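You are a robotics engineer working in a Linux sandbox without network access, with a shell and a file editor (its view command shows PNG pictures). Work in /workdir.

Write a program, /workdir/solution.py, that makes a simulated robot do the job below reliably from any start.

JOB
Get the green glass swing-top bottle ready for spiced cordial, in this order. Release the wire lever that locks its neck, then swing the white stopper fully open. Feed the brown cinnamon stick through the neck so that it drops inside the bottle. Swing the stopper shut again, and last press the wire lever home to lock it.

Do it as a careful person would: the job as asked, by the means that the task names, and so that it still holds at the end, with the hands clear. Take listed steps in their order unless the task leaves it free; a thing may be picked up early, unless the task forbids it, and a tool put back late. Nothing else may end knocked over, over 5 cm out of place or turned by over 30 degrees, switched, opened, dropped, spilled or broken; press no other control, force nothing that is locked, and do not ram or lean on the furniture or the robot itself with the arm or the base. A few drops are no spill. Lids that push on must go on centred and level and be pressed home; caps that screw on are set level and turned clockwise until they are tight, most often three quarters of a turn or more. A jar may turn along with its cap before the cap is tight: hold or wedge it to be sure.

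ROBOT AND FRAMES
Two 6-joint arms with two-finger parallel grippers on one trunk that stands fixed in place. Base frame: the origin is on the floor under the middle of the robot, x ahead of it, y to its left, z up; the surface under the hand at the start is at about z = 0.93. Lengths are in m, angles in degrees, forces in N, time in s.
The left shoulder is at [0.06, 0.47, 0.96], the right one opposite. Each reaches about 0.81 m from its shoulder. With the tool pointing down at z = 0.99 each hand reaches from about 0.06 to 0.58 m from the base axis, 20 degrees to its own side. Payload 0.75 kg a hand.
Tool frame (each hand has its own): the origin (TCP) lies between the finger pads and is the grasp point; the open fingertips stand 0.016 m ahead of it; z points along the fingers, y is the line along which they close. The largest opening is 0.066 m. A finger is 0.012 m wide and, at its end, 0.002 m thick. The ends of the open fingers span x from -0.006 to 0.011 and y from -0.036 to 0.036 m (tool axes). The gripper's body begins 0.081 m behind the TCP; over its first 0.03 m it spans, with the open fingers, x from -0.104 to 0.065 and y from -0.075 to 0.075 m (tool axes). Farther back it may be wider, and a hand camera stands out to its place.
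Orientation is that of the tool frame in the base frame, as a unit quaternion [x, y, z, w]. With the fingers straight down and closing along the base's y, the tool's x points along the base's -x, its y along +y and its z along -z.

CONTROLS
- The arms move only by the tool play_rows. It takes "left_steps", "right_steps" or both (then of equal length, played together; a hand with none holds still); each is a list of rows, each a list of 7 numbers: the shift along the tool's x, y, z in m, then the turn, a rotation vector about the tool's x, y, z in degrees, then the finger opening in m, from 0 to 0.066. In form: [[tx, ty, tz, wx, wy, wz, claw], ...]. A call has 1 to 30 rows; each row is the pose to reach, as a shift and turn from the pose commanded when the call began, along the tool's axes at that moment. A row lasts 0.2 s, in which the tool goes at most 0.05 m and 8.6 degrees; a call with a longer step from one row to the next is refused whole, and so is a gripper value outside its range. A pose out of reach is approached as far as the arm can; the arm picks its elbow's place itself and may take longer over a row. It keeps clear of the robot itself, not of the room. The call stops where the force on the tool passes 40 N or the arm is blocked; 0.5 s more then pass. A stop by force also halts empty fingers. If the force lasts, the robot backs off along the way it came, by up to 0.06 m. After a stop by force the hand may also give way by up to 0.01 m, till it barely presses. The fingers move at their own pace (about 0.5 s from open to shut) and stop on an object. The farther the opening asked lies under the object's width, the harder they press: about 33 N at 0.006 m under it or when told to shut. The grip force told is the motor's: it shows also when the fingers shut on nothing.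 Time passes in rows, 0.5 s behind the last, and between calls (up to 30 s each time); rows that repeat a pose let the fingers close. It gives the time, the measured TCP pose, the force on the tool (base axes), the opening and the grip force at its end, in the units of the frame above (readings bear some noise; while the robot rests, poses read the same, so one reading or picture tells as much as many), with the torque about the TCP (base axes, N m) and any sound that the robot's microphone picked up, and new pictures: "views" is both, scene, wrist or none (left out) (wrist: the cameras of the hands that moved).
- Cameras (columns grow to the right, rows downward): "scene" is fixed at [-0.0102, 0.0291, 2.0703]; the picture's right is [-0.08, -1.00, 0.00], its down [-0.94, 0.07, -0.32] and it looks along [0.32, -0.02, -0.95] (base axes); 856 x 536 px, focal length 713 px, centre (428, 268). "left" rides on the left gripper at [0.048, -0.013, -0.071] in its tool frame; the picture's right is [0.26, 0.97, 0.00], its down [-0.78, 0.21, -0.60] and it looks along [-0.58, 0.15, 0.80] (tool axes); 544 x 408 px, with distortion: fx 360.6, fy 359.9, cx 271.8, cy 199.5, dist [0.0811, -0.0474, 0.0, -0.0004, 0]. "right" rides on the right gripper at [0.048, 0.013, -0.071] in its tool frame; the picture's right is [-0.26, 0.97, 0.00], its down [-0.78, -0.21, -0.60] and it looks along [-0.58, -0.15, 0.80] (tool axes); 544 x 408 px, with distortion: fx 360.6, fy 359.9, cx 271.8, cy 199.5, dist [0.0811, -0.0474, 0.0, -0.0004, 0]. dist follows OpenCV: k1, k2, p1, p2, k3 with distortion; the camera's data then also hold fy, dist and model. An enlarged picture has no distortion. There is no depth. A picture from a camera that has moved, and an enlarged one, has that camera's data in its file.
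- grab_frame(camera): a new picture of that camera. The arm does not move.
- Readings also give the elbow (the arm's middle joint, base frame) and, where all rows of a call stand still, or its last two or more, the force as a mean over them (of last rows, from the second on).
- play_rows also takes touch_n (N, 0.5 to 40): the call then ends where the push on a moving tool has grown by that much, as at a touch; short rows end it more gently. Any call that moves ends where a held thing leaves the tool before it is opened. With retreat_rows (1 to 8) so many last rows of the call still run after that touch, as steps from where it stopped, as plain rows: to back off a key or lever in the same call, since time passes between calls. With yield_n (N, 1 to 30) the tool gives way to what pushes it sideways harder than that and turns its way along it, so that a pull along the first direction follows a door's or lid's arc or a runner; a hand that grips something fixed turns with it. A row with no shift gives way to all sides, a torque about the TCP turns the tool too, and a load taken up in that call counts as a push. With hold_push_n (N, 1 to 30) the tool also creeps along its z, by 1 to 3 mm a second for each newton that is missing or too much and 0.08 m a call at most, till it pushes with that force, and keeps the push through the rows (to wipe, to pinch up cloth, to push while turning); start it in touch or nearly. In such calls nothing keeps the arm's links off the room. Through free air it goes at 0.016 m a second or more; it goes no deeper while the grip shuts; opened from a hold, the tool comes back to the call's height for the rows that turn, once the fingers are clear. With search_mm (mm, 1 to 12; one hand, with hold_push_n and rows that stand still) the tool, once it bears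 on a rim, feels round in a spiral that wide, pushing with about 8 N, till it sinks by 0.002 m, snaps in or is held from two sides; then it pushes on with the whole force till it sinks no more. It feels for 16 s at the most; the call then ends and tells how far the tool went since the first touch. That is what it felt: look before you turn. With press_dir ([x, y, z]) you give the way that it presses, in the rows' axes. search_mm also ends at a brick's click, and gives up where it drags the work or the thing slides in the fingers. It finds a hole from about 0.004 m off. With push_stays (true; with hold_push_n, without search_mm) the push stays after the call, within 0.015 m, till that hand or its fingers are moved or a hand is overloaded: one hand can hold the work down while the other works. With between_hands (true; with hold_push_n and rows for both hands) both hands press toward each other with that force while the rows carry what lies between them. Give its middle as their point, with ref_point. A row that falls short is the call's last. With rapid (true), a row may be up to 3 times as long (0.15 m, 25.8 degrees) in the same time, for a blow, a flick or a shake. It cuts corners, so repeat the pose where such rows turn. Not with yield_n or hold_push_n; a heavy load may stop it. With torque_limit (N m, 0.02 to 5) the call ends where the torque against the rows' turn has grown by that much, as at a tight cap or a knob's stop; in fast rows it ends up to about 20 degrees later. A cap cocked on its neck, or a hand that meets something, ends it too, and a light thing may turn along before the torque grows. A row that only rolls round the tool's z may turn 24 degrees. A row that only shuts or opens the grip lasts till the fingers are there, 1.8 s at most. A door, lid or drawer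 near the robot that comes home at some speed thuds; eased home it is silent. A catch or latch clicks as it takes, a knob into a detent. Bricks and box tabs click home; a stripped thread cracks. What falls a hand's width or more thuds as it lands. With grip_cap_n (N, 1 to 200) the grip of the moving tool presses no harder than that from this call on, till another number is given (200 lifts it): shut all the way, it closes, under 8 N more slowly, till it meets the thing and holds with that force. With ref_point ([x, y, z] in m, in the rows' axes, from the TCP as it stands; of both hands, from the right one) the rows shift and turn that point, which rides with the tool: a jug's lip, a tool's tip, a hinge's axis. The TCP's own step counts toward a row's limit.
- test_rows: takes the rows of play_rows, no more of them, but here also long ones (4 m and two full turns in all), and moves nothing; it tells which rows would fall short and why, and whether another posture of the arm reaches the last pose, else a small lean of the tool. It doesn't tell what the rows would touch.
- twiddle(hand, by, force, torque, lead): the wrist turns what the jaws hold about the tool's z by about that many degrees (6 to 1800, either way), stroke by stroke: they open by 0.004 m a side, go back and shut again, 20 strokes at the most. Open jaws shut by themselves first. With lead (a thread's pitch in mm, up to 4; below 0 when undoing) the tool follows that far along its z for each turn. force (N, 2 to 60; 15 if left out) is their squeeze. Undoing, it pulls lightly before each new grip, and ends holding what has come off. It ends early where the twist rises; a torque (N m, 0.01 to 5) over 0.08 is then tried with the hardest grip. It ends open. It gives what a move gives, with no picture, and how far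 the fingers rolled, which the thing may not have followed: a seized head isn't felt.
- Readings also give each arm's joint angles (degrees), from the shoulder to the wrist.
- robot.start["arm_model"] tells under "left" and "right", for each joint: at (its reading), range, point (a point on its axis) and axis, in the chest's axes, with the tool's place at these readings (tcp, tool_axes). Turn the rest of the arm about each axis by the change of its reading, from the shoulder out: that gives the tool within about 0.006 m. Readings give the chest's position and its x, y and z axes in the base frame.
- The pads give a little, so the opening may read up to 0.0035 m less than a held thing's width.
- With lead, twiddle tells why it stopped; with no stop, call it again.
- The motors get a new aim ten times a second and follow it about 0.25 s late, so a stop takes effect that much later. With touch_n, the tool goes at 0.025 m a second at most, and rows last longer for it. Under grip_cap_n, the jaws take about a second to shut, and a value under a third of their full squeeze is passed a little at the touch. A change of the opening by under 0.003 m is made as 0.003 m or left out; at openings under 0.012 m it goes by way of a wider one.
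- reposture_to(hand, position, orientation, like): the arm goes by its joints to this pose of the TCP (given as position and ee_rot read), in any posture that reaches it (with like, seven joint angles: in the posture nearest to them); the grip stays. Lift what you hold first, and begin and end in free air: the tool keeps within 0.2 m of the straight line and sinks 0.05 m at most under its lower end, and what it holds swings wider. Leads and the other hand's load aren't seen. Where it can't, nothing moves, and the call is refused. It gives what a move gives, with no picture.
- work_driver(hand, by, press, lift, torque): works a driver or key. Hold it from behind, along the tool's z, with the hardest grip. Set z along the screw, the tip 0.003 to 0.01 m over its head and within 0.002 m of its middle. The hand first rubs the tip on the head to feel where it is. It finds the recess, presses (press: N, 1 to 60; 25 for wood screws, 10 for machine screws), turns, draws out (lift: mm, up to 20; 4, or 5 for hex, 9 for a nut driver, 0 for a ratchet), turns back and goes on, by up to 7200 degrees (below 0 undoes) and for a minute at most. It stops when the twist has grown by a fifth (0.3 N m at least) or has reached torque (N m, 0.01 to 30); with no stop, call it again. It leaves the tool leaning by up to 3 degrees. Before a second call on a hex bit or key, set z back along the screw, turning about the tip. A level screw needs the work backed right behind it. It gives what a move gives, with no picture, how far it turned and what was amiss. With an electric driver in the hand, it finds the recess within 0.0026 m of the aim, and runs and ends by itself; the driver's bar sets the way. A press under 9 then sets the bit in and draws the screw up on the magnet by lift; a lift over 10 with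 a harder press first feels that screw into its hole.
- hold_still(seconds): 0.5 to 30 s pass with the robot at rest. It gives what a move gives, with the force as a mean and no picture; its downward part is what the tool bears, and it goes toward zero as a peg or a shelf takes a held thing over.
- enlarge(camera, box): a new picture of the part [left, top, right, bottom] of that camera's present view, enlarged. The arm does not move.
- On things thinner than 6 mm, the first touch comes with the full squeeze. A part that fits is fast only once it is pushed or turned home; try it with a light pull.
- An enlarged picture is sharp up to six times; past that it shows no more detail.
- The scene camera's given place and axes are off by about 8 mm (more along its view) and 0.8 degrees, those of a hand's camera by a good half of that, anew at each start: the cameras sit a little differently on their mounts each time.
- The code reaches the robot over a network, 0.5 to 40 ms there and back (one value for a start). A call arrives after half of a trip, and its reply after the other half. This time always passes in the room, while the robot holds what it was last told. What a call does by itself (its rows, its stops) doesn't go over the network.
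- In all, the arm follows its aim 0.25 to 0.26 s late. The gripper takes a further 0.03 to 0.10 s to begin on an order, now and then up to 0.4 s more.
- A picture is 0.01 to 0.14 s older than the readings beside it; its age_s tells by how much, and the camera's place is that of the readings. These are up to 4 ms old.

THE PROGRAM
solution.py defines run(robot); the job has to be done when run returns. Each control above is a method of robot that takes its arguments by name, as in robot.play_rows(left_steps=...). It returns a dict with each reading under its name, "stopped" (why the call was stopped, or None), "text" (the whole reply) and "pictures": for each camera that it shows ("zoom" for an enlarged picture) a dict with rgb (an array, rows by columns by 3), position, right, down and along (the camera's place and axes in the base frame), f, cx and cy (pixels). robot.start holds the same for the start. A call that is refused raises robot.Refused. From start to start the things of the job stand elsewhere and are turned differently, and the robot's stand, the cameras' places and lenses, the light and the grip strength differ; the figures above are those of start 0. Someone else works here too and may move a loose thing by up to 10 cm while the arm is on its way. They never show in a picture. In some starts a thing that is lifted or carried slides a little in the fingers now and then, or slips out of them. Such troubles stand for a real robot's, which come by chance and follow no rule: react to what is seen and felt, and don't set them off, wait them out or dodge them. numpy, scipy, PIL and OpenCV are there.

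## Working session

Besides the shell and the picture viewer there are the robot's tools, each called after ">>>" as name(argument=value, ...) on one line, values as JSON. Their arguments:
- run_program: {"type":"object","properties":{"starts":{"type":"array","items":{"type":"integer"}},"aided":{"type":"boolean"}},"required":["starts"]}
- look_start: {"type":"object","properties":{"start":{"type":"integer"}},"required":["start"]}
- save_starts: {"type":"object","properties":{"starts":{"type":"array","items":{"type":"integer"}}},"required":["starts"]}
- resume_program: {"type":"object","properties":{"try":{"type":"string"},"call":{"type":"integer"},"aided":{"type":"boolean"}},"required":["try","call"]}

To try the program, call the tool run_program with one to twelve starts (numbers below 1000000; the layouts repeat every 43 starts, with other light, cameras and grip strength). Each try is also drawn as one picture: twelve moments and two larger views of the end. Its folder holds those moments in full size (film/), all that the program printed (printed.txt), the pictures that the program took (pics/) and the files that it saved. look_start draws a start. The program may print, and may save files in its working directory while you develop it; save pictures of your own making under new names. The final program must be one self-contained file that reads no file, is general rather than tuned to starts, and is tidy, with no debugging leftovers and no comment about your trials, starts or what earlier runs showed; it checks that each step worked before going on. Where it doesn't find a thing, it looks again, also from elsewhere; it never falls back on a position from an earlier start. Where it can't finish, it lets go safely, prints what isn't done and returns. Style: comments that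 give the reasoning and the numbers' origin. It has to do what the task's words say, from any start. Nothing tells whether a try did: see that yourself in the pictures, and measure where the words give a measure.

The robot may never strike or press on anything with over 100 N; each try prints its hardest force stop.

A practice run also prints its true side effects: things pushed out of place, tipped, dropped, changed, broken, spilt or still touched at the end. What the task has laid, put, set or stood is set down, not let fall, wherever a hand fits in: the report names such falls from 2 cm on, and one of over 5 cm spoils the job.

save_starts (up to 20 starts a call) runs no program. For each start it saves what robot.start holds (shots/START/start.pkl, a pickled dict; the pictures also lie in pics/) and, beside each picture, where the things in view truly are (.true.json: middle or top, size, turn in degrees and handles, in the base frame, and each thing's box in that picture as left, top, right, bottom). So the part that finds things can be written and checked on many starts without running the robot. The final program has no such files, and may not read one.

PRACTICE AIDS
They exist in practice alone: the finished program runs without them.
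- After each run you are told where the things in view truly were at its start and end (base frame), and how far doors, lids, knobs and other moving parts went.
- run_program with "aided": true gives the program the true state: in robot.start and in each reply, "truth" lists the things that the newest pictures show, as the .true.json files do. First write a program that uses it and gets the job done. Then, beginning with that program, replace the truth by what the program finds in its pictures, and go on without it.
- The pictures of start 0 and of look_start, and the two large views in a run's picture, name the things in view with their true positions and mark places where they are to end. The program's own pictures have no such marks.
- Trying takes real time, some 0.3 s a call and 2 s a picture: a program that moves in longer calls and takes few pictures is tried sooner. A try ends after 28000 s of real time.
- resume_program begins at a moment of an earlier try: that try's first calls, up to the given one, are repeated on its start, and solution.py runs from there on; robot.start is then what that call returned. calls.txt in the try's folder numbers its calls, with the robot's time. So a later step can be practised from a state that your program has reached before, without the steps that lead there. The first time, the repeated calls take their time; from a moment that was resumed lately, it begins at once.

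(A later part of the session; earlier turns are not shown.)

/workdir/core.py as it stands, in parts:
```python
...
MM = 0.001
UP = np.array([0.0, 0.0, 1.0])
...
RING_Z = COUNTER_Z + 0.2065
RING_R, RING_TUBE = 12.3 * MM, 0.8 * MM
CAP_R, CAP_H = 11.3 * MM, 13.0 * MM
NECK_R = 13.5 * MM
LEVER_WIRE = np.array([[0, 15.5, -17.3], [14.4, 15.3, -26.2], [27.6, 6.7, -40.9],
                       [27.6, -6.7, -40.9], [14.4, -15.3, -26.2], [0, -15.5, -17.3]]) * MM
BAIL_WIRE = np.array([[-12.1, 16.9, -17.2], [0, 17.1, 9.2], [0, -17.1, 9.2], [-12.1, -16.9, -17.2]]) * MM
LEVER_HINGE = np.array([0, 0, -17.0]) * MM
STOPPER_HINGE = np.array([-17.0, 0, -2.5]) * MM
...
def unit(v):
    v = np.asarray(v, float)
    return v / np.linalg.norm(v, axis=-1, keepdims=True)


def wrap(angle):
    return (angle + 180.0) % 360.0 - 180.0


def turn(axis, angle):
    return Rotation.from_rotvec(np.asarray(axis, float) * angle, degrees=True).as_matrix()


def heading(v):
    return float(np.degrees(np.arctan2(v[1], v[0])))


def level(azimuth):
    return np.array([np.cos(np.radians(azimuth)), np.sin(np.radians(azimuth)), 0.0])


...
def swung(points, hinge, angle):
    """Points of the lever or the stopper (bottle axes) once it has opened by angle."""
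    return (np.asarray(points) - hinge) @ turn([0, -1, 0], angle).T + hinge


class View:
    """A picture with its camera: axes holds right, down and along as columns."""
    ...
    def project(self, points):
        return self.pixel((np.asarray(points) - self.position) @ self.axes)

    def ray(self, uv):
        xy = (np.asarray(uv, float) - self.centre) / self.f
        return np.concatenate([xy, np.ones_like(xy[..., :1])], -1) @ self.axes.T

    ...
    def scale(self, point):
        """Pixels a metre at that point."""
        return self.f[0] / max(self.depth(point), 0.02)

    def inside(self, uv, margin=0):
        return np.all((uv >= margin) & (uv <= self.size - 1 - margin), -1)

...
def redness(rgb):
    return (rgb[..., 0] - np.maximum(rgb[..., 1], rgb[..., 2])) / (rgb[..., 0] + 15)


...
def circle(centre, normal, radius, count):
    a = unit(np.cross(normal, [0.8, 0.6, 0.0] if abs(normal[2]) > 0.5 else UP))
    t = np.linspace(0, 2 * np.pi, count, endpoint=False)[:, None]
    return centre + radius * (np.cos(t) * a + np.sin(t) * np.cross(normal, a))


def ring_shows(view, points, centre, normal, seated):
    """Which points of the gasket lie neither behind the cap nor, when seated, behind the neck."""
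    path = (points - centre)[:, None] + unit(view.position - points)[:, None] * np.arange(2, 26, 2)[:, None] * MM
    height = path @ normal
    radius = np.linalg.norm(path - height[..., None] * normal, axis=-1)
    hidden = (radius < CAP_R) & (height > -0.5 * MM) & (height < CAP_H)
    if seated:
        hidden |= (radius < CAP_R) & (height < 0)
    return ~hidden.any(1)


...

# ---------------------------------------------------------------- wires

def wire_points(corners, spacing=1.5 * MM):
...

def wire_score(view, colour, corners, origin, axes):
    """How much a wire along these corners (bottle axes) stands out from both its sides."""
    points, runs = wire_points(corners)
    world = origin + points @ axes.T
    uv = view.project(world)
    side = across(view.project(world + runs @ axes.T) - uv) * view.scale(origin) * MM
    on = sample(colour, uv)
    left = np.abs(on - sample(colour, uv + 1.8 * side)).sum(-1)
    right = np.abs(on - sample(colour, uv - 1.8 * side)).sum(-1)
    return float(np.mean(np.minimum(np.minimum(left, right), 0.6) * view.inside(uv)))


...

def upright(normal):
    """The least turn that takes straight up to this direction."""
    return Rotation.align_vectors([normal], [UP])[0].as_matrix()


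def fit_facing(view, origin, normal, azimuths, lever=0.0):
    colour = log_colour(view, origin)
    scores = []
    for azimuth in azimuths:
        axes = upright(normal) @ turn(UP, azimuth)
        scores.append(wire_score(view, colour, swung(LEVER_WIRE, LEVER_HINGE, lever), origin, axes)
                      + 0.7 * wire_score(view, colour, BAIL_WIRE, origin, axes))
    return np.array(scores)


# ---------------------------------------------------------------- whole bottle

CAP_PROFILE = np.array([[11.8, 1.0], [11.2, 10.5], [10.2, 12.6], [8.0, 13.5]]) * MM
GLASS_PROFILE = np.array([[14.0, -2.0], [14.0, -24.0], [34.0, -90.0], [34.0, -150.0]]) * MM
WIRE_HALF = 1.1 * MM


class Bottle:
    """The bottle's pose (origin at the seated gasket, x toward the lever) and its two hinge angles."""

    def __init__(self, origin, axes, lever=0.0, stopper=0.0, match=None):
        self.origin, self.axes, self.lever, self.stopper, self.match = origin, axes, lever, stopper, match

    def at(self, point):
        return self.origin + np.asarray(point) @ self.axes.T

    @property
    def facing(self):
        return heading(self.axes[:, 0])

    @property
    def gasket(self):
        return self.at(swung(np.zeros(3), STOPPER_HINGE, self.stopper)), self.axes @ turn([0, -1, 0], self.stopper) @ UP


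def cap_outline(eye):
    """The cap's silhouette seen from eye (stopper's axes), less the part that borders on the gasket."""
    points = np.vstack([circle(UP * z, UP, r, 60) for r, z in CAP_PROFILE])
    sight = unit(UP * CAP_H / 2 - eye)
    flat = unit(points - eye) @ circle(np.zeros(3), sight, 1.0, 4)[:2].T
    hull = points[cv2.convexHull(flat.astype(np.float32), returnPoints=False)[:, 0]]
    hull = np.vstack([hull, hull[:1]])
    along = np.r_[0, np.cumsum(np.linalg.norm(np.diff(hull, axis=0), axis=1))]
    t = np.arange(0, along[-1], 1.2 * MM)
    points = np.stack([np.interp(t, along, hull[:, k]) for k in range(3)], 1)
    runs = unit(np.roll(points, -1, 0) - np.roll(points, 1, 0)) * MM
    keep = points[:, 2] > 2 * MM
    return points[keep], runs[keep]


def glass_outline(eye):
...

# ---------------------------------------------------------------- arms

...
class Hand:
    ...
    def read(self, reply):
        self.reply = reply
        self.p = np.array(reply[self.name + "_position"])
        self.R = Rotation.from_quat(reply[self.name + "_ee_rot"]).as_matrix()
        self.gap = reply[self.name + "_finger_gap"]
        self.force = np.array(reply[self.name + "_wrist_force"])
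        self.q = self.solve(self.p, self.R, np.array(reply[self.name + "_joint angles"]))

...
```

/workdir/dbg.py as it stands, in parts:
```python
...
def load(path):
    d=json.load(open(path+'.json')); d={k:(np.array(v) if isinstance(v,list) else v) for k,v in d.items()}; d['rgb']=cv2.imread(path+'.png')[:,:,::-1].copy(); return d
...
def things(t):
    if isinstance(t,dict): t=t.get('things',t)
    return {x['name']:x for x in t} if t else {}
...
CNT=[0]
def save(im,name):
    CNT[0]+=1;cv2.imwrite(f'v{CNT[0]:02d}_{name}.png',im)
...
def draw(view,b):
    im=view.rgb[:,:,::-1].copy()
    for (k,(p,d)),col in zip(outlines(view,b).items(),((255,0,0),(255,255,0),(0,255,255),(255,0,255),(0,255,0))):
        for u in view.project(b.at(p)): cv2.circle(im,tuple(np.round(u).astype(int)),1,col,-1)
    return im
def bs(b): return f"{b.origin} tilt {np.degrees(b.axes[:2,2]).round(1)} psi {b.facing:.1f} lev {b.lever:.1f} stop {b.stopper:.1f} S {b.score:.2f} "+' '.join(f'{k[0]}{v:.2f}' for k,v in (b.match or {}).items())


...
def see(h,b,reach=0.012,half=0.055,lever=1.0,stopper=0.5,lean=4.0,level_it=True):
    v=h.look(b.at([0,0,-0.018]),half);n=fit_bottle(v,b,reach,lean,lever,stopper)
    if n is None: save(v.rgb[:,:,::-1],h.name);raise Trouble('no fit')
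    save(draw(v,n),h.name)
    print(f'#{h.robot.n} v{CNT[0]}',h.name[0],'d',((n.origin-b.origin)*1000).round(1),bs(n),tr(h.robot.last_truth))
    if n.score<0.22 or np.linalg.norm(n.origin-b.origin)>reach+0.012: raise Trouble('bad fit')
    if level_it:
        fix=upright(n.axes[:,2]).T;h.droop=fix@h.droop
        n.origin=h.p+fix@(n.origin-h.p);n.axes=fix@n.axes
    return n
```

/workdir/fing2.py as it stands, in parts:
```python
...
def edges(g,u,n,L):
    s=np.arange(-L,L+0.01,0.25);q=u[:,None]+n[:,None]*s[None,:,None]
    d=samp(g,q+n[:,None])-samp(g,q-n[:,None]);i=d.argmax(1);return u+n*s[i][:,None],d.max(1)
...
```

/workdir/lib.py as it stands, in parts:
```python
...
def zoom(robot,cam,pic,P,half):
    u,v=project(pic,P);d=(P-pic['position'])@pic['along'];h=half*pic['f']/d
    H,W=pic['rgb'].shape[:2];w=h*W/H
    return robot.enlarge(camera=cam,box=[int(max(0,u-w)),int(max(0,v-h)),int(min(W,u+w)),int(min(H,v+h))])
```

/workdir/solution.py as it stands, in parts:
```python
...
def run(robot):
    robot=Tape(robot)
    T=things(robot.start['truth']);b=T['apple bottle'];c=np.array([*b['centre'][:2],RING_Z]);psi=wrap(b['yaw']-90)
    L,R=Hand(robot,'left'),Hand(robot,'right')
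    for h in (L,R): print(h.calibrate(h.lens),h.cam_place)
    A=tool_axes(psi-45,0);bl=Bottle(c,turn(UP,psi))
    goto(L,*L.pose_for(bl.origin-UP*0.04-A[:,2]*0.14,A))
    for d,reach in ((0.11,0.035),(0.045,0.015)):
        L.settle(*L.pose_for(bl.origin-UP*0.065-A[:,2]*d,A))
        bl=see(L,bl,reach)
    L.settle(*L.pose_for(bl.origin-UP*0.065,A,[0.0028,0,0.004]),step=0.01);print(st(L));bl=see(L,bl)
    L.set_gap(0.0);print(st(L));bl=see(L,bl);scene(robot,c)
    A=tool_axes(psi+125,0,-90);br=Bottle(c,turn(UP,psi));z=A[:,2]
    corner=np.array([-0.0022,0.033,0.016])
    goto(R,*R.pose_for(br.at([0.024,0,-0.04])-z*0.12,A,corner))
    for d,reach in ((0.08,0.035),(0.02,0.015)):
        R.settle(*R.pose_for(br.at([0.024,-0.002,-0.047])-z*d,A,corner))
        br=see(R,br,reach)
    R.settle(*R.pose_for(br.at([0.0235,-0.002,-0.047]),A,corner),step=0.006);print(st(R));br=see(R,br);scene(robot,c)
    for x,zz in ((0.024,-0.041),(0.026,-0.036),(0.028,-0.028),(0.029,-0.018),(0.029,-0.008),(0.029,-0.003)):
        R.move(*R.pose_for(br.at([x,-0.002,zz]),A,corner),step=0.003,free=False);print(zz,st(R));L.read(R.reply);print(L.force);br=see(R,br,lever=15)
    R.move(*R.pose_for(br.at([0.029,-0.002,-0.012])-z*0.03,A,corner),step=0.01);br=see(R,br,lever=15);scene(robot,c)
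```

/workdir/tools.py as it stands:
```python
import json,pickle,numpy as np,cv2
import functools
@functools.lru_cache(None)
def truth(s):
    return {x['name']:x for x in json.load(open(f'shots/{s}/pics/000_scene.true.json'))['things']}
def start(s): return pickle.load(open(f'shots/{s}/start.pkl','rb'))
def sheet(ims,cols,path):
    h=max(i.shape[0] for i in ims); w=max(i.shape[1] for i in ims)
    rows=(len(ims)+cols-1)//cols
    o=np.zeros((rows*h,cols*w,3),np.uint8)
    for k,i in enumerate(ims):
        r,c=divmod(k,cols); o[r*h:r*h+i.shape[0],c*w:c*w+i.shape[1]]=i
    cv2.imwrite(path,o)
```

View /workdir/tmp/a.png

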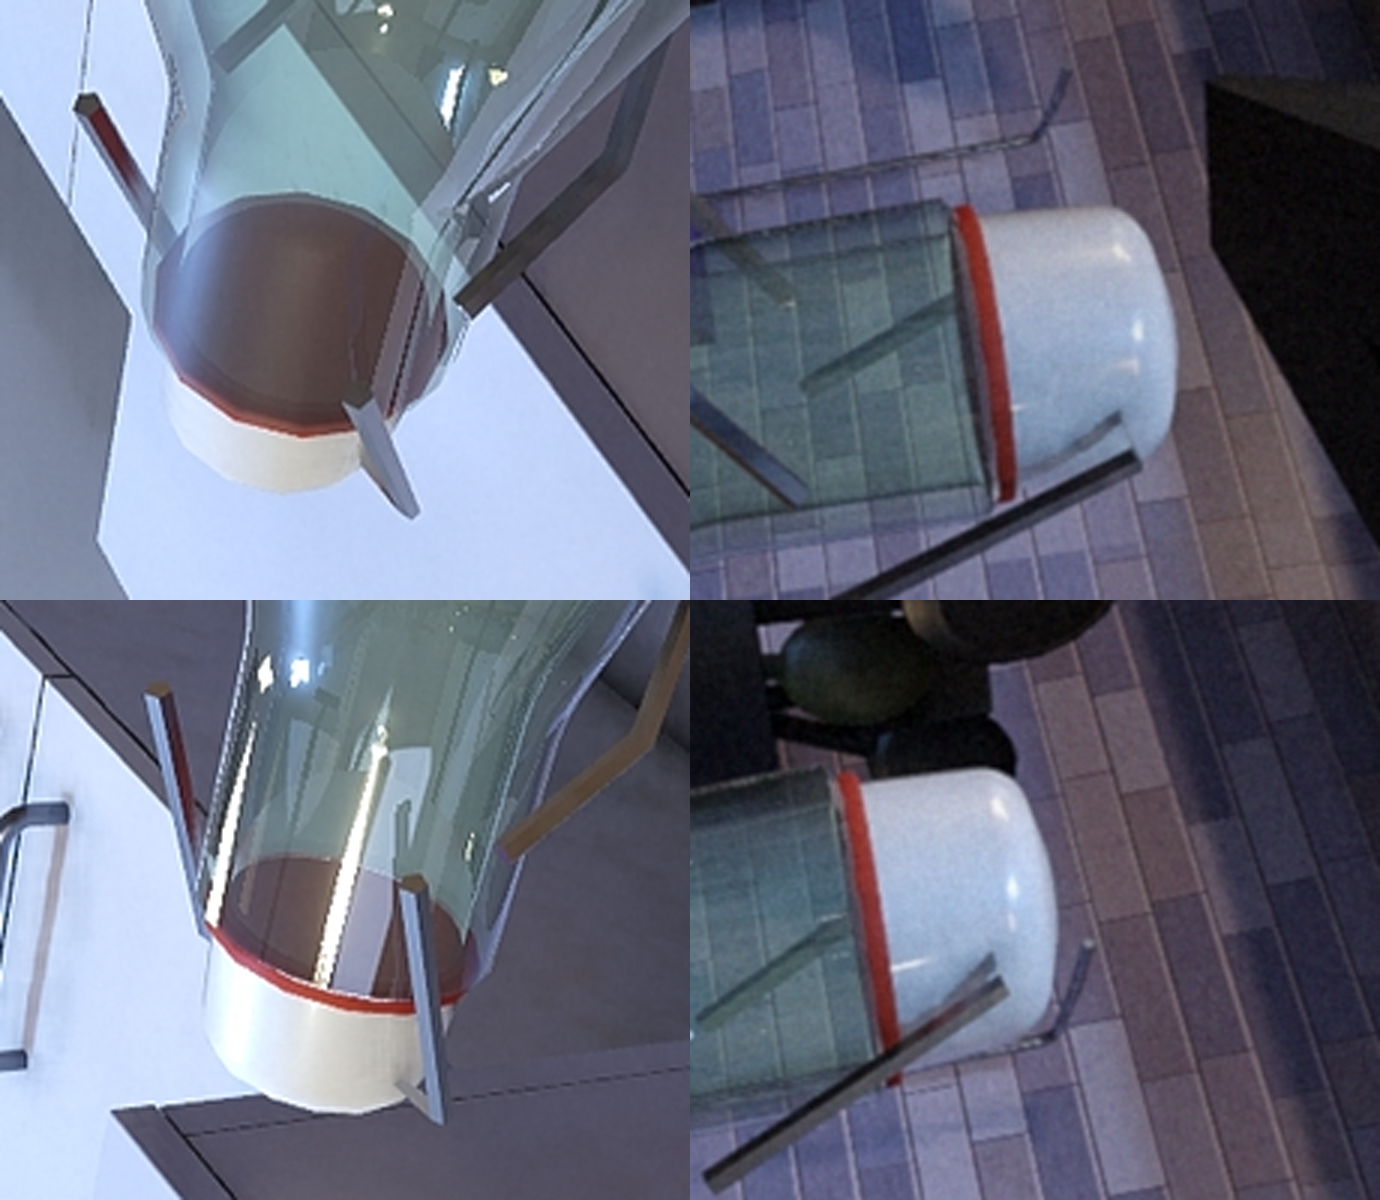

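```bash
cd /workdir; cp core.py tmp/core_old1.py; python3 - <<'E'
s=open('core.py').read()
a=s.index('def ring_shows'); b=s.index('# ---------------------------------------------------------------- wires')
s=s[:a]+s[b:]
a=s.index('def wire_score'); b=s.index('def upright')
s=s[:a]+s[b:]
a=s.index('def fit_facing'); b=s.index('# ---------------------------------------------------------------- arms')
new='''# ---------------------------------------------------------------- whole bottle

CAP_PROFILE = np.array([[11.7, 0.8], [11.5, 9.5], [10.6, 11.8], [8.5, 13.0], [3.0, 13.7]]) * MM
GLASS_PROFILE = np.array([[14.0, -2.0], [14.0, -24.0], [34.0, -90.0], [34.0, -150.0]]) * MM
GASKET = np.array([12.6, 0.8]) * MM
WIRE_HALF = np.array([1.1]) * MM
PIVOT = np.array([0, 0, -10.0]) * MM
PART_WEIGHT = {"red": 1.5, "gasket": 1.0, "cap": 1.5, "lever": 1.0, "bail": 1.0, "glass": 1.0}


class Bottle:
    """The bottle's pose (origin at the seated gasket, x toward the lever) and its two hinge angles."""

    def __init__(self, origin, axes, lever=0.0, stopper=0.0):
        self.origin, self.axes, self.lever, self.stopper = origin, axes, lever, stopper
        self.match, self.score = {}, 0.0

    def at(self, point):
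        return self.origin + np.asarray(point) @ self.axes.T

    def moved(self, shift=0.0, spin=np.eye(3), about=None):
        about = self.at(PIVOT) if about is None else about
        return Bottle(about + spin @ (self.origin - about) + shift, spin @ self.axes, self.lever, self.stopper)

    @property
    def facing(self):
        return heading(self.axes[:, 0])


def cap_outline(eye):
    """The cap's silhouette seen from eye (stopper's axes), less the part that borders on the gasket."""
    points = np.vstack([circle(UP * z, UP, r, 60) for r, z in CAP_PROFILE])
    sight = unit(UP * CAP_H / 2 - eye)
    flat = unit(points - eye) @ circle(np.zeros(3), sight, 1.0, 4)[:2].T
    hull = points[cv2.convexHull(flat.astype(np.float32), returnPoints=False)[:, 0]]
    hull = np.vstack([hull, hull[:1]])
    along = np.r_[0, np.cumsum(np.linalg.norm(np.diff(hull, axis=0), axis=1))]
    t = np.arange(0, along[-1], 1.2 * MM)
    points = np.stack([np.interp(t, along, hull[:, k]) for k in range(3)], 1)
    runs = unit(np.roll(points, -1, 0) - np.roll(points, 1, 0)) * MM
    from_below = np.linalg.norm((points + (eye - points) * (points[:, 2] / (points[:, 2] - eye[2]))[:, None])[:, :2], axis=1)
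    keep = (points[:, 2] > 2 * MM) & ((eye[2] > 0) | (from_below > GASKET[0] + 0.5 * MM))
    return points[keep], runs[keep]


def gasket_outline(eye):
    """The gasket's rims that show from eye (stopper's axes), and the middle of its red side."""
    out = circle(np.zeros(3), UP, 1.0, 56)
    runs, rim = np.cross(UP, out) * MM, out * GASKET[0]
    near = ((eye - rim) * out).sum(1) > 0
    lower, upper = rim - UP * GASKET[1], rim + UP * GASKET[1]
    free = ~behind_cap(upper, eye)
    low, high = near | (eye[2] < 0), near | (free & (eye[2] > 0))
    red = np.where(near[:, None], rim, upper) - out * 0.3 * MM
    return (np.vstack([lower[low], upper[high]]), np.vstack([runs[low], runs[high]])), (red[high], runs[high])


def glass_outline(eye):
    """The two sides of neck, shoulder and body, as far as they have a silhouette from eye."""
    points, runs = [np.zeros((0, 3))], [np.zeros((0, 3))]
    for (r0, z0), (r1, z1) in zip(GLASS_PROFILE, GLASS_PROFILE[1:]):
        cosine = (r0 + (r1 - r0) * (eye[2] - z0) / (z1 - z0)) / np.hypot(eye[0], eye[1])
        for side in (-1, 1) if abs(cosine) < 0.9 else ():
            out = level(heading(eye) + side * np.degrees(np.arccos(cosine)))
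            p, d = wire_points(np.array([out * r0 + UP * z0, out * r1 + UP * z1]), 2.0 * MM)
            points.append(p)
            runs.append(d)
    return np.vstack(points), np.vstack(runs)


def wire_outline(corners, eye):
    points, runs = wire_points(corners, 2 * MM)
    side = np.cross(runs, unit(points - eye))
    keep = np.linalg.norm(side, axis=1) > 0.3 * MM
    side = unit(side[keep]) * WIRE_HALF
    return np.vstack([points[keep] + side, points[keep] - side]), np.vstack([runs[keep]] * 2)


def behind_cap(points, eye):
    path = points[:, None] + unit(eye - points)[:, None] * np.arange(0, 70, 2)[:, None] * MM
    return ((np.hypot(path[..., 0], path[..., 1]) < CAP_R + 0.5 * MM) & (path[..., 2] > -MM) & (path[..., 2] < CAP_H)).any(1)


def outlines(view, bottle):
    """What should show of the bottle: name -> (points in the bottle's axes, what each looks for in features())."""
    eye = (view.position - bottle.origin) @ bottle.axes
    to_stopper = lambda p: swung(p, STOPPER_HINGE, -bottle.stopper)
    parts = {"glass": glass_outline(eye), "lever": wire_outline(swung(LEVER_WIRE, LEVER_HINGE, bottle.lever), eye),
             "bail": wire_outline(swung(BAIL_WIRE, STOPPER_HINGE, bottle.stopper), eye)}
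    for name, (points, runs) in parts.items():
        keep = ~behind_cap(to_stopper(points), to_stopper(eye))
        parts[name] = points[keep], runs[keep]
    for name, (points, runs) in zip(("cap", "gasket", "red"), (cap_outline(to_stopper(eye)), *gasket_outline(to_stopper(eye)))):
        parts[name] = swung(points, STOPPER_HINGE, bottle.stopper), swung(runs, 0, bottle.stopper)
    shown = {}
    for name, (points, runs) in parts.items():
        uv = view.project(bottle.at(points))
        run = (view.project(bottle.at(points + runs)) - uv) / (view.scale(bottle.origin) * MM)
        length = np.linalg.norm(run, axis=1) + 1e-6
        tx, ty = run.T / length
        wanted = np.stack([0 * tx, 0 * tx, 1 + 0 * tx] if name == "red" else [ty * ty - tx * tx, -2 * tx * ty, 0 * tx], 1)
        keep = view.inside(uv, 3)
        if keep.any():
            shown[name] = points[keep], (wanted * np.minimum(length, 1)[:, None] * PART_WEIGHT[name])[keep]
    return shown


def features(view, px):
    """Per pixel the edge's direction (as a doubled angle; any clear edge counts near 1) and its redness."""
    smooth = view.smooth(0.7)
    colour = np.log(smooth + 20)
    gx, gy = cv2.Sobel(colour, -1, 1, 0, scale=0.125), cv2.Sobel(colour, -1, 0, 1, scale=0.125)
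    xx, xy, yy = (gx * gx).sum(2), (gx * gy).sum(2), (gy * gy).sum(2)
    strength = np.sqrt(xx + yy)
    gain = 1 / ((strength + 1e-6) * (strength + 0.06))
    red = np.clip((redness(smooth) - 0.15) / 0.3, 0, 1)
    return np.stack([(xx - yy) * gain, 2 * xy * gain, red - cv2.GaussianBlur(red, (0, 0), 3 * px)], -1)


def scan(view, field, guess, reach, lean, count):
    """Slide the outlines over the picture at several distances and leans; gives the best few poses."""
    pivot = guess.at(PIVOT)
    px, depth, middle = view.scale(pivot) * MM, view.depth(pivot), view.project(pivot)
    shrink = min(1.0, 1.3 / px)
    small = cv2.GaussianBlur(cv2.resize(field, None, fx=shrink, fy=shrink, interpolation=cv2.INTER_AREA), (0, 0), 0.8)
    at = (np.stack(np.indices(small.shape[:2])[::-1], -1) + 0.5) / shrink - 0.5
    points, wanted = (np.vstack(v) for v in zip(*outlines(view, guess).values()))
    near = points[:, 2] > -60 * MM
    steps = int(np.ceil(0.7 * reach / depth / 0.05))
    half, tried, scores = 90, [], []
    for stretch in np.linspace(-0.7, 0.7, 2 * steps + 1) * reach / depth:
        for roll in (-lean, 0, lean) if lean > 2.5 else (0,):
            tried.append(guess.moved((pivot - view.position) * stretch, turn(unit(pivot - view.position), roll)))
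            uv = np.round((view.project(tried[-1].at(points[near])) - middle) * shrink + half).astype(int).clip(0, 2 * half)
            stencil = np.zeros((2 * half + 1, 2 * half + 1, 3), np.float32)
            np.add.at(stencil, (uv[:, 1], uv[:, 0]), wanted[near])
            scores.append(sum(cv2.filter2D(small[..., k], -1, stencil[..., k], borderType=cv2.BORDER_CONSTANT) for k in range(3)))
    score, which = np.max(scores, 0), np.argmax(scores, 0)
    score[np.linalg.norm(at - middle, axis=-1) > reach / MM * px] = -np.inf
    found, best = [], score.max()
    while len(found) < count and score.max() > 0.75 * best:
        k = np.unravel_index(score.argmax(), score.shape)
        pose = tried[which[k]]
        found.append(pose.moved(view.position + view.ray(at[k]) * view.depth(pose.at(PIVOT)) - pose.at(PIVOT)))
        score[np.linalg.norm(at - at[k], axis=-1) < 3 * px] = -np.inf
    return found


def look_up(image, uv):
    uv = uv.astype(np.float32)
    return cv2.remap(image, uv[..., 0], uv[..., 1], cv2.INTER_LINEAR, borderMode=cv2.BORDER_CONSTANT)


def refine(view, field, bottle, spread):
    """Cross-entropy search for the pose whose outlines lie best on the picture's edges."""
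    rng = np.random.default_rng(0)
    px = view.scale(bottle.origin) * MM
    sight = unit(bottle.origin - view.position)
    shift_axes = np.vstack([circle(np.zeros(3), sight, 1.0, 4)[:2], sight]) * MM
    spread, first = np.array(spread, float), bottle

    def poses(x):
        axes = Rotation.from_rotvec(x[:, 3:6], degrees=True).as_matrix() @ first.axes
        return first.at(PIVOT) + x[:, :3] @ shift_axes - axes @ PIVOT, axes, first.lever + x[:, 6], first.stopper + x[:, 7]

    def matches(x):
        origin, axes, lever, stopper = poses(x)
        out = {}
        for name, (points, wanted) in parts.items():
            hinge, angle = {"lever": (LEVER_HINGE, lever - drawn.lever), "glass": (np.zeros(3), 0 * lever)}.get(
                name, (STOPPER_HINGE, stopper - drawn.stopper))
            swing = axes @ Rotation.from_rotvec(np.outer(angle, [0, -1, 0]), degrees=True).as_matrix()
            uv = view.project((origin + axes @ hinge)[:, None] + (points - hinge) @ swing.transpose(0, 2, 1))
            out[name] = look_up(blurred, uv).reshape(len(x), -1) @ wanted.ravel()
        return out

    mean, cover = np.zeros(8), np.diag(spread ** 2)
    for blur, rounds in ((0.8, 5), (0.4, 5), (0.2, 7)):
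        blurred = cv2.GaussianBlur(field, (0, 0), max(blur * px, 0.6))
        drawn, parts = bottle, outlines(view, bottle)
        for _ in range(rounds):
            x = mean + rng.standard_normal((300, 8)) @ np.linalg.cholesky(cover + np.diag((0.02 * spread) ** 2 + 1e-12)).T
            score = sum(matches(x).values()) - 0.5 * ((x / (spread + 1e-5)) ** 2).sum(1)
            best = x[np.argsort(-score)[:30]]
            cover = 0.35 * cover + 0.65 * (best - mean).T @ (best - mean) / len(best)
            mean = best.mean(0)
        bottle = Bottle(*(v[0] for v in poses(mean[None])))
    found = matches(mean[None])
    most = {name: np.linalg.norm(wanted, axis=1).sum() for name, (_, wanted) in parts.items()}
    bottle.match = {name: float(found[name][0] / most[name]) for name in parts}
    bottle.score = float(sum(found.values())[0] / sum(most.values()))
    return bottle


def fit_bottle(view, guess, reach, lean=4.0, lever=1.0, stopper=0.5):
    field = features(view, view.scale(guess.origin) * MM)
    spread = [1.2, 1.2, min(0.4 * reach / MM, 5), lean, lean, max(lean, 3), lever, stopper]
    fits = [refine(view, field, pose, spread) for pose in scan(view, field, guess, reach, lean, 3)]
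    return max(fits, key=lambda b: b.score, default=None)


'''
s=s[:a]+new+s[b:]
open('core.py','w').write(s)
s=open('dbg.py').read()
s=s.replace("zip(outlines(view,b).items(),((255,0,0),(255,255,0),(0,255,255),(255,0,255),(0,255,0)))","zip(outlines(view,b).items(),((255,255,0),(0,255,255),(255,0,255),(255,0,0),(0,255,0)))")
s=s.replace("f'{k[0]}{v:.2f}'","f'{k[:2]}{v*100:.0f}'")
s=s.replace("    if n is None: save(","    if not h.robot.queue: pickle.dump((v,b,dict(reach=reach,lean=lean,lever=lever,stopper=stopper),things(h.robot.last_truth)),open(f'look{CNT[0]+1:02d}.pkl','wb'))\n    if n is None: save(")
open('dbg.py','w').write(s)
E
cat > t1.py <<'E'
from dbg import *
import time,glob
L=[(f'runs/005_start0/pics/{k}_zoom',0) for k in ('002','004','007','009')]
L+=[(f[:-4],31) for f in sorted(glob.glob('runs/006_start31/pics/*zoom.png'))[4:10:2]]
L+=[(sorted(glob.glob('runs/008_start16/pics/*zoom.png'))[0][:-4],16)]
L+=[(f[:-4],23) for f in sorted(glob.glob('runs/011_start23/pics/*zoom.png'))]
L+=[(f'runs/009_start16/pics/{k}_zoom',16) for k in ('005','008','015','018','022','029','034')]
L+=[(f'runs/007_start{s}/pics/001_zoom',s) for s in (1,4,17,39)]
if __name__=='__main__':
  ims=[];out=[]
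  for p,s in L:
    v=View(load(p));t=truth(s)['apple bottle'];c0=np.array([*t['centre'][:2],RING_Z]);t0=time.time()
    far=v.depth(c0)>0.5
    b=fit_bottle(v,Bottle(c0,turn(UP,t['yaw']-90)),0.035,lean=0.5 if far else 4)
    if b is None: print(p,'none');continue
    print(s,((b.origin-c0)*1000).round(1),bs(b)[24:],wrap(t['yaw']-90),round(time.time()-t0,2));out.append((v,b))
    im=draw(v,b)
    if far: u=v.project(b.origin).astype(int);im=im[max(0,u[1]-200):u[1]+200,u[0]-270:u[0]+270]
    ims.append(im)
  sheet(ims[7:16],3,'tmp/a.png');pickle.dump(out,open('tmp/fits.pkl','wb'))
E
python3 t1.py
```

```text
0 [ 9.7 -0.1  8.4] ] tilt [-1.5 -4.3] psi 163.7 lev -1.8 stop 0.6 S 0.51 gl38 le58 ba45 ca47 ga58 re71 167.0 0.33
0 [-10.3   6.5  19.3] ] tilt [ 0.9 -4.6] psi 167.6 lev -0.7 stop -0.4 S 0.52 gl35 le53 ba60 ca31 ga75 re81 167.0 0.41
0 [ -2.9 -10.6   4.9] ] tilt [-1.5  0. ] psi 165.3 lev -0.3 stop -0.4 S 0.52 gl48 le51 ba47 ca33 ga71 re78 167.0 0.3
0 [ -2.1 -12.   -6. ] ] tilt [-0.8 -1.3] psi 166.6 lev -0.3 stop -0.5 S 0.56 gl49 le65 ba63 ca40 ga59 re67 167.0 0.4
31 [ 1.6  4.3 -9.2] ] tilt [0.6 1.4] psi -130.7 lev 0.9 stop 0.2 S 0.46 gl33 le47 ba54 ca12 ga77 re78 -131.0 0.33
31 [ 2.   4.3 -8.6] ] tilt [0.8 1.7] psi -130.9 lev 0.0 stop -0.1 S 0.40 gl21 le30 ba51 ca11 ga76 re80 -131.0 0.44
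31 [0.6 4.9 2.7] ] tilt [-1.7 -4.2] psi -129.5 lev 1.7 stop -0.2 S 0.41 gl40 le37 ba27 ca56 ga28 re75 -131.0 0.3
16 [ -2.8 -10.2   0.3] ] tilt [-1.3 -1.1] psi 157.1 lev -0.8 stop -0.3 S 0.46 gl45 le46 ba37 ca40 ga57 re47 158.0 0.27
23 [ -2.3 -12.   -6.6] ilt [-1.  -0.7] psi -10.8 lev 0.7 stop -0.4 S 0.40 gl56 le30 ba47 ca24 ga37 re53 -10.0 0.31
23 [-3.6 -9.2 -5.9] ilt [-0.1 -2.3] psi -10.8 lev 0.0 stop -0.2 S 0.39 gl44 le34 ba55 ca22 ga56 re16 -10.0 0.46
16 [-2.6 -7.6 -0.9] ] tilt [-1.5 -0.2] psi 160.4 lev -0.3 stop -0.3 S 0.50 gl44 le53 ba40 ca48 ga58 re56 158.0 0.29
16 [ -2.1 -11.3   4.1] ] tilt [-1.7  2.1] psi 159.4 lev 0.4 stop -0.7 S 0.46 gl51 le45 ba36 ca51 ga46 re45 158.0 0.31
16 [-3.2 -7.5  0.9] ] tilt [-1.7 -0.8] psi 157.6 lev 0.0 stop 0.1 S 0.44 gl42 le54 ba46 ca44 ga47 re18 158.0 0.34
16 [-4.  -6.7  1.1] ] tilt [-1.7 -0.9] psi 157.6 lev -0.4 stop -0.1 S 0.46 gl44 le56 ba50 ca45 ga50 re18 158.0 0.46
16 [-10.5  14.    0.3] ilt [3.1 0.4] psi 163.8 lev 0.5 stop -0.0 S 0.50 gl45 le60 ba46 ca25 ga63 re75 158.0 0.38
16 [-14.1   5.1   0.7] ilt [ 3.5 -0.8] psi 160.6 lev -0.2 stop -0.3 S 0.50 gl32 le57 ba58 ca29 ga74 re79 158.0 0.42
16 [-14.8   4.6   0.8] ilt [ 2.4 -1.8] psi 160.8 lev -0.4 stop -0.3 S 0.49 gl28 le61 ba60 ca26 ga80 re75 158.0 0.4
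1 [-16.8  25.1 -15.5] ilt [ 0.7 -0.8] psi -93.6 lev -1.3 stop 0.1 S 0.63 gl45 le58 ba19 ca77 ga63 re72 -94.0 0.17
4 [  0.4  -1.3 -16.7] ilt [-0.  0.] psi 63.1 lev -1.0 stop 0.0 S 0.56 gl35 le54 ba49 ca69 ga51 re75 64.0 0.18
17 [ 15.1  -0.6 -13.8] ilt [-0.6  0.7] psi 18.7 lev -0.4 stop -0.0 S 0.54 gl33 le58 ba48 ca67 ga50 re69 18.0 0.18
39 [  2.6   4.9 -18.6] ] tilt [ 0.  -0.3] psi -6.1 lev -0.2 stop 0.0 S 0.52 gl43 le43 ba28 ca54 ga60 re76 -7.0 0.16
```

```bash
cd /workdir; python3 - <<'E'
from dbg import *
for s in (0,23):
  for k,v in truth(s).items():
    if k.startswith(('apple','cinn')): print(k,{a:b for a,b in v.items() if a not in('name','box')})
E
```

```text
apple bottle wire lever {'centre': [0.337, -0.028, 1.107], 'handles': [[0.327, -0.026, 1.096]], 'moves': 'turns', 'axis': [0.23, 0.97, 0.0], 'pivot': [0.353, -0.032, 1.12], 'now': -0.0, 'shut_open': [0.0, 60.0]}
apple bottle stopper {'centre': [0.354, -0.032, 1.142], 'handles': [[0.336, -0.028, 1.136]], 'moves': 'turns', 'axis': [0.23, 0.97, 0.0], 'pivot': [0.37, -0.036, 1.134], 'now': -0.0, 'shut_open': [0.0, 130.0]}
cinnamon stick {'centre': [0.425, -0.225, 0.934], 'size': [0.01, 0.07, 0.008], 'yaw': 40.0, 'tilt': 0, 'foot_top_z': [0.93, 0.938]}
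apple bottle {'centre': [0.353, -0.032, 1.032], 'size': [0.068, 0.068, 0.205], 'yaw': -103.0, 'tilt': 0, 'foot_top_z': [0.93, 1.135]}
apple bottle wire lever {'centre': [0.388, 0.018, 1.107], 'handles': [[0.399, 0.016, 1.096]], 'moves': 'turns', 'axis': [-0.17, -0.99, 0.0], 'pivot': [0.372, 0.021, 1.12], 'now': -0.0, 'shut_open': [0.0, 60.0]}
apple bottle stopper {'centre': [0.371, 0.021, 1.142], 'handles': [[0.389, 0.018, 1.136]], 'moves': 'turns', 'axis': [-0.17, -0.99, 0.0], 'pivot': [0.355, 0.024, 1.134], 'now': -0.0, 'shut_open': [0.0, 130.0]}
cinnamon stick {'centre': [0.459, -0.055, 0.934], 'size': [0.01, 0.07, 0.008], 'yaw': 146.0, 'tilt': 0, 'foot_top_z': [0.93, 0.938]}
apple bottle {'centre': [0.372, 0.021, 1.032], 'size': [0.068, 0.068, 0.205], 'yaw': 80.0, 'tilt': 0, 'foot_top_z': [0.93, 1.135]}
```

View /workdir/tmp/a.png

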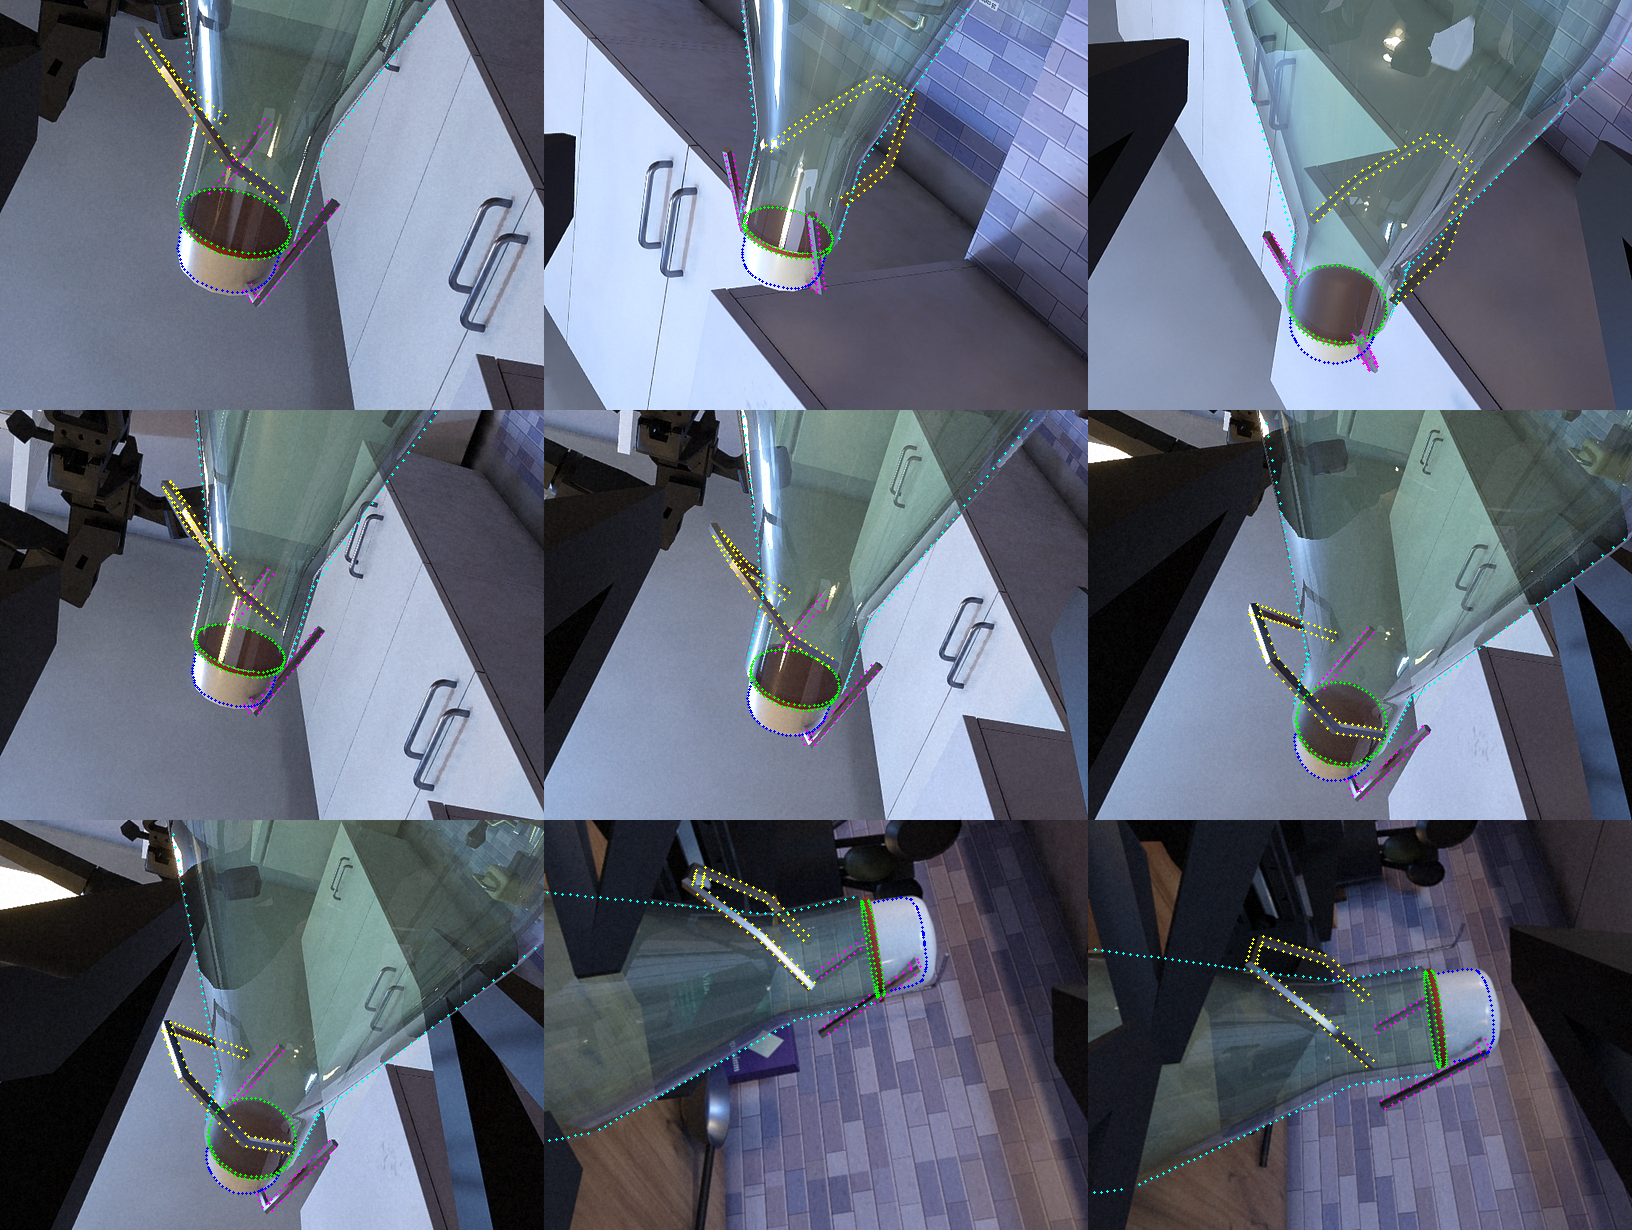

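```bash
cd /workdir; cat > tune.py <<'E'
from dbg import *
import core,time
data=[(v,b) for v,b in pickle.load(open('tmp/fits.pkl','rb'))]
F=[features(v,v.scale(b.origin)*MM) for v,b in data]
def blur(k): return [cv2.GaussianBlur(f,(0,0),max(k*v.scale(b.origin)*MM,0.6)) for f,(v,b) in zip(F,data)]
def score(names,B):
    t=0
    for f,(v,b) in zip(B,data):
        o=outlines(v,b)
        for n in names:
            if n in o: p,w=o[n];t+=(look_up(f,v.project(b.at(p))[None])[0]*w).sum()/np.linalg.norm(w,axis=1).sum()
    return t/len(data)
P=[]
for i in range(len(CAP_PROFILE)):
    if i<4: P.append(([(CAP_PROFILE,(i,0),1)],['cap']))
    if i>0: P.append(([(CAP_PROFILE,(i,1),1)],['cap']))
for i in range(len(GLASS_PROFILE)-1):
    if i<len(GLASS_PROFILE)-2: P.append(([(GLASS_PROFILE,(i,0),1)],['glass']))
    if i>0: P.append(([(GLASS_PROFILE,(i,1),1)],['glass']))
P.append(([(GLASS_PROFILE,(-1,0),1),(GLASS_PROFILE,(-2,0),1)],['glass']))
P+=[([(GASKET,0,1)],['gasket']),([(GASKET,1,1)],['gasket']),([(WIRE_HALF,0,1)],['lever','bail'])]
for W,n in ((LEVER_WIRE,'lever'),(BAIL_WIRE,'bail')):
    for i in range(len(W)//2):
        for k in range(3):
            if i==0 and k==2: continue
            P.append(([(W,(i,k),1),(W,(-1-i,k),-1 if k==1 else 1)],[n]))
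for it,(k,d) in enumerate(((0.5,0.5),(0.3,0.3),(0.2,0.2),(0.2,0.15),(0.2,0.1))):
    B=blur(k)
    for ch,names in P:
        def ap(x):
            for A,i,s in ch: A[i]+=s*x*MM
        best=score(names,B)
        for sg in (1,-1):
            moved=0
            while moved<5:
                ap(sg*d);s=score(names,B)
                if s>best+1e-4: best=s;moved+=1
                else: ap(-sg*d);break
            if moved: break
    for i,(v,b) in enumerate(data):
        far=v.depth(b.origin)>0.5
        b.lever=round(b.lever/60)*60 if abs(b.lever-round(b.lever/60)*60)<4 else b.lever
        data[i]=(v,refine(v,F[i],b,[0.7,0.7,4 if far else 1.5]+[0.3 if far else 1.5]*2+[2,0.01,0.01]))
    print(it,np.mean([b.score for v,b in data]),flush=True)
np.set_printoptions(precision=2)
for n in 'CAP_PROFILE GLASS_PROFILE GASKET WIRE_HALF LEVER_WIRE BAIL_WIRE'.split(): print(n,(getattr(core,n)*1000).round(2).tolist())
for v,b in data: print(bs(b))
E
python3 - <<'E'
s=open('/workdir/core.py').read()
s=s.replace("[[11.7, 0.8], [11.5, 9.5], [10.6, 11.8], [8.5, 13.0], [3.0, 13.7]]","[[11.7, 0.8], [11.5, 10.5], [10.6, 12.8], [8.5, 14.2], [3.0, 15.0]]")
s=s.replace("[[14.0, -2.0], [14.0, -24.0], [34.0, -90.0], [34.0, -150.0]]","[[13.6, -2.0], [13.8, -22.0], [22.5, -53.0], [34.0, -90.0], [34.0, -150.0]]")
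open('/workdir/core.py','w').write(s)
E
python3 t1.py >/dev/null; time python3 tune.py
```

```text
0 0.5152588955787377
1 0.5229127789278613
2 0.5255223860581945
3 0.5281313826262173
4 0.5320991584831238
CAP_PROFILE [[12.0, 0.8], [11.0, 11.45], [10.3, 12.8], [8.4, 14.2], [3.0, 15.5]]
GLASS_PROFILE [[14.1, -2.0], [13.1, -23.95], [22.5, -53.8], [33.6, -89.2], [33.6, -150.0]]
GASKET [12.1, 0.7]
WIRE_HALF [0.7]
LEVER_WIRE [[1.4, 15.95, -17.3], [14.4, 15.1, -26.55], [26.95, 6.7, -40.9], [26.95, -6.7, -40.9], [14.4, -15.1, -26.55], [1.4, -15.95, -17.3]]
BAIL_WIRE [[-12.0, 17.3, -17.2], [0.0, 16.75, 9.7], [0.0, -16.75, 9.7], [-12.0, -17.3, -17.2]]
[ 0.36 -0.03  1.15] tilt [-1.8 -4.2] psi 163.2 lev 0.0 stop 0.1 S 0.60 gl42 le61 ba55 ca75 ga64 re73
[ 0.34 -0.03  1.16] tilt [ 1.3 -3.5] psi 167.5 lev -0.0 stop -0.5 S 0.56 gl41 le59 ba48 ca54 ga75 re78
[ 0.35 -0.04  1.14] tilt [-0.7 -0.3] psi 164.1 lev -0.0 stop -0.4 S 0.56 gl48 le47 ba51 ca58 ga72 re77
[ 0.35 -0.04  1.13] tilt [-0.9 -1.6] psi 168.8 lev 0.0 stop -0.2 S 0.62 gl56 le70 ba55 ca69 ga56 re65
[ 0.37 -0.01  1.13] tilt [0.5 1.6] psi -131.2 lev -0.0 stop -0.2 S 0.55 gl45 le51 ba52 ca49 ga75 re79
[ 0.37 -0.01  1.13] tilt [0.8 1.6] psi -131.9 lev -0.0 stop -0.1 S 0.46 gl26 le29 ba51 ca46 ga76 re78
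[ 0.37 -0.01  1.14] tilt [0.3 1.5] psi -129.8 lev 0.0 stop 0.3 S 0.50 gl43 le43 ba28 ca69 ga56 re73
[ 0.38 -0.    1.14] tilt [-1.2 -2.4] psi 157.0 lev -0.0 stop -0.2 S 0.51 gl57 le48 ba43 ca55 ga55 re48
[0.37 0.01 1.13] tilt [ 0.8 -2.7] psi -8.6 lev 0.0 stop -0.1 S 0.48 gl65 le32 ba58 ca46 ga46 re49
[0.37 0.01 1.13] tilt [ 0.3 -2.7] psi -12.8 lev 0.0 stop -0.3 S 0.38 gl55 le33 ba38 ca29 ga46 re15
[0.38 0.   1.13] tilt [-0.8 -1.8] psi 158.0 lev 0.0 stop -0.3 S 0.57 gl55 le57 ba50 ca61 ga58 re57
[ 0.38 -0.    1.14] tilt [-1.9 -0.4] psi 156.2 lev 0.0 stop -0.2 S 0.49 gl54 le52 ba44 ca50 ga49 re40
[ 0.38 -0.    1.14] tilt [-1.8 -0.7] psi 157.1 lev 0.0 stop 0.3 S 0.45 gl44 le56 ba51 ca46 ga45 re17
[ 0.38 -0.    1.14] tilt [-1.9 -0.7] psi 157.0 lev -0.0 stop 0.2 S 0.46 gl46 le57 ba52 ca42 ga49 re17
[0.37 0.01 1.14] tilt [ 1.9 -1.6] psi 158.8 lev 0.0 stop -0.2 S 0.59 gl41 le63 ba48 ca75 ga65 re75
[0.37 0.01 1.14] tilt [ 1.6 -1.7] psi 158.7 lev -0.0 stop -0.2 S 0.57 gl31 le59 ba57 ca68 ga73 re81
[0.37 0.01 1.14] tilt [ 2.7 -1.1] psi 159.9 lev -0.0 stop -0.4 S 0.58 gl32 le59 ba58 ca63 ga82 re81
[0.44 0.03 1.14] tilt [ 0.5 -0.9] psi -93.2 lev -0.0 stop -0.0 S 0.63 gl34 le66 ba45 ca74 ga60 re62
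[0.44 0.07 1.13] tilt [0.3 0.3] psi 62.4 lev -0.0 stop -0.0 S 0.54 gl31 le56 ba44 ca71 ga50 re65
[0.64 0.12 1.14] tilt [-0.7  0.7] psi 18.8 lev -0.0 stop -0.0 S 0.52 gl34 le56 ba43 ca69 ga46 re64
[ 0.58 -0.05  1.14] tilt [-0.9 -0.1] psi -6.5 lev -0.0 stop -0.0 S 0.56 gl39 le47 ba37 ca60 ga62 re76
real	0m32.811s
user	0m32.735s
sys	0m0.268s
```

```bash
cd /workdir; python3 - <<'E'
import re
s=open('core.py').read()
s=re.sub(r"CAP_PROFILE = .*","CAP_PROFILE = np.array([[11.9, 0.8], [11.1, 11.2], [10.3, 12.8], [8.4, 14.2], [3.0, 15.4]]) * MM",s)
s=re.sub(r"GLASS_PROFILE = .*","GLASS_PROFILE = np.array([[14.0, -2.0], [13.2, -24.0], [33.6, -89.2], [33.6, -150.0]]) * MM",s)
s=re.sub(r"GASKET = .*","GASKET = np.array([12.2, 0.7]) * MM",s)
s=re.sub(r"WIRE_HALF = .*","WIRE_HALF = np.array([0.8]) * MM",s)
s=s.replace("CAP_R, CAP_H = 11.3 * MM, 13.0 * MM","CAP_R, CAP_H = 11.3 * MM, 14.5 * MM")
s=s.replace("""[[0, 15.5, -17.3], [14.4, 15.3, -26.2], [27.6, 6.7, -40.9],
                       [27.6, -6.7, -40.9], [14.4, -15.3, -26.2], [0, -15.5, -17.3]]""","""[[1.0, 15.9, -17.3], [14.4, 15.1, -26.5], [27.0, 6.7, -40.9],
                       [27.0, -6.7, -40.9], [14.4, -15.1, -26.5], [1.0, -15.9, -17.3]]""")
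s=s.replace("[[-12.1, 16.9, -17.2], [0, 17.1, 9.2], [0, -17.1, 9.2], [-12.1, -16.9, -17.2]]","[[-12.0, 17.2, -17.2], [0, 16.8, 9.7], [0, -16.8, 9.7], [-12.0, -17.2, -17.2]]")
open('core.py','w').write(s)
s=open('solution.py').read()
s=s.replace("0.0235,-0.002","0.0228,-0.002").replace("((0.024,-0.041)","((0.0235,-0.041)")
open('solution.py','w').write(s)
E
```

```text
(no output)
```

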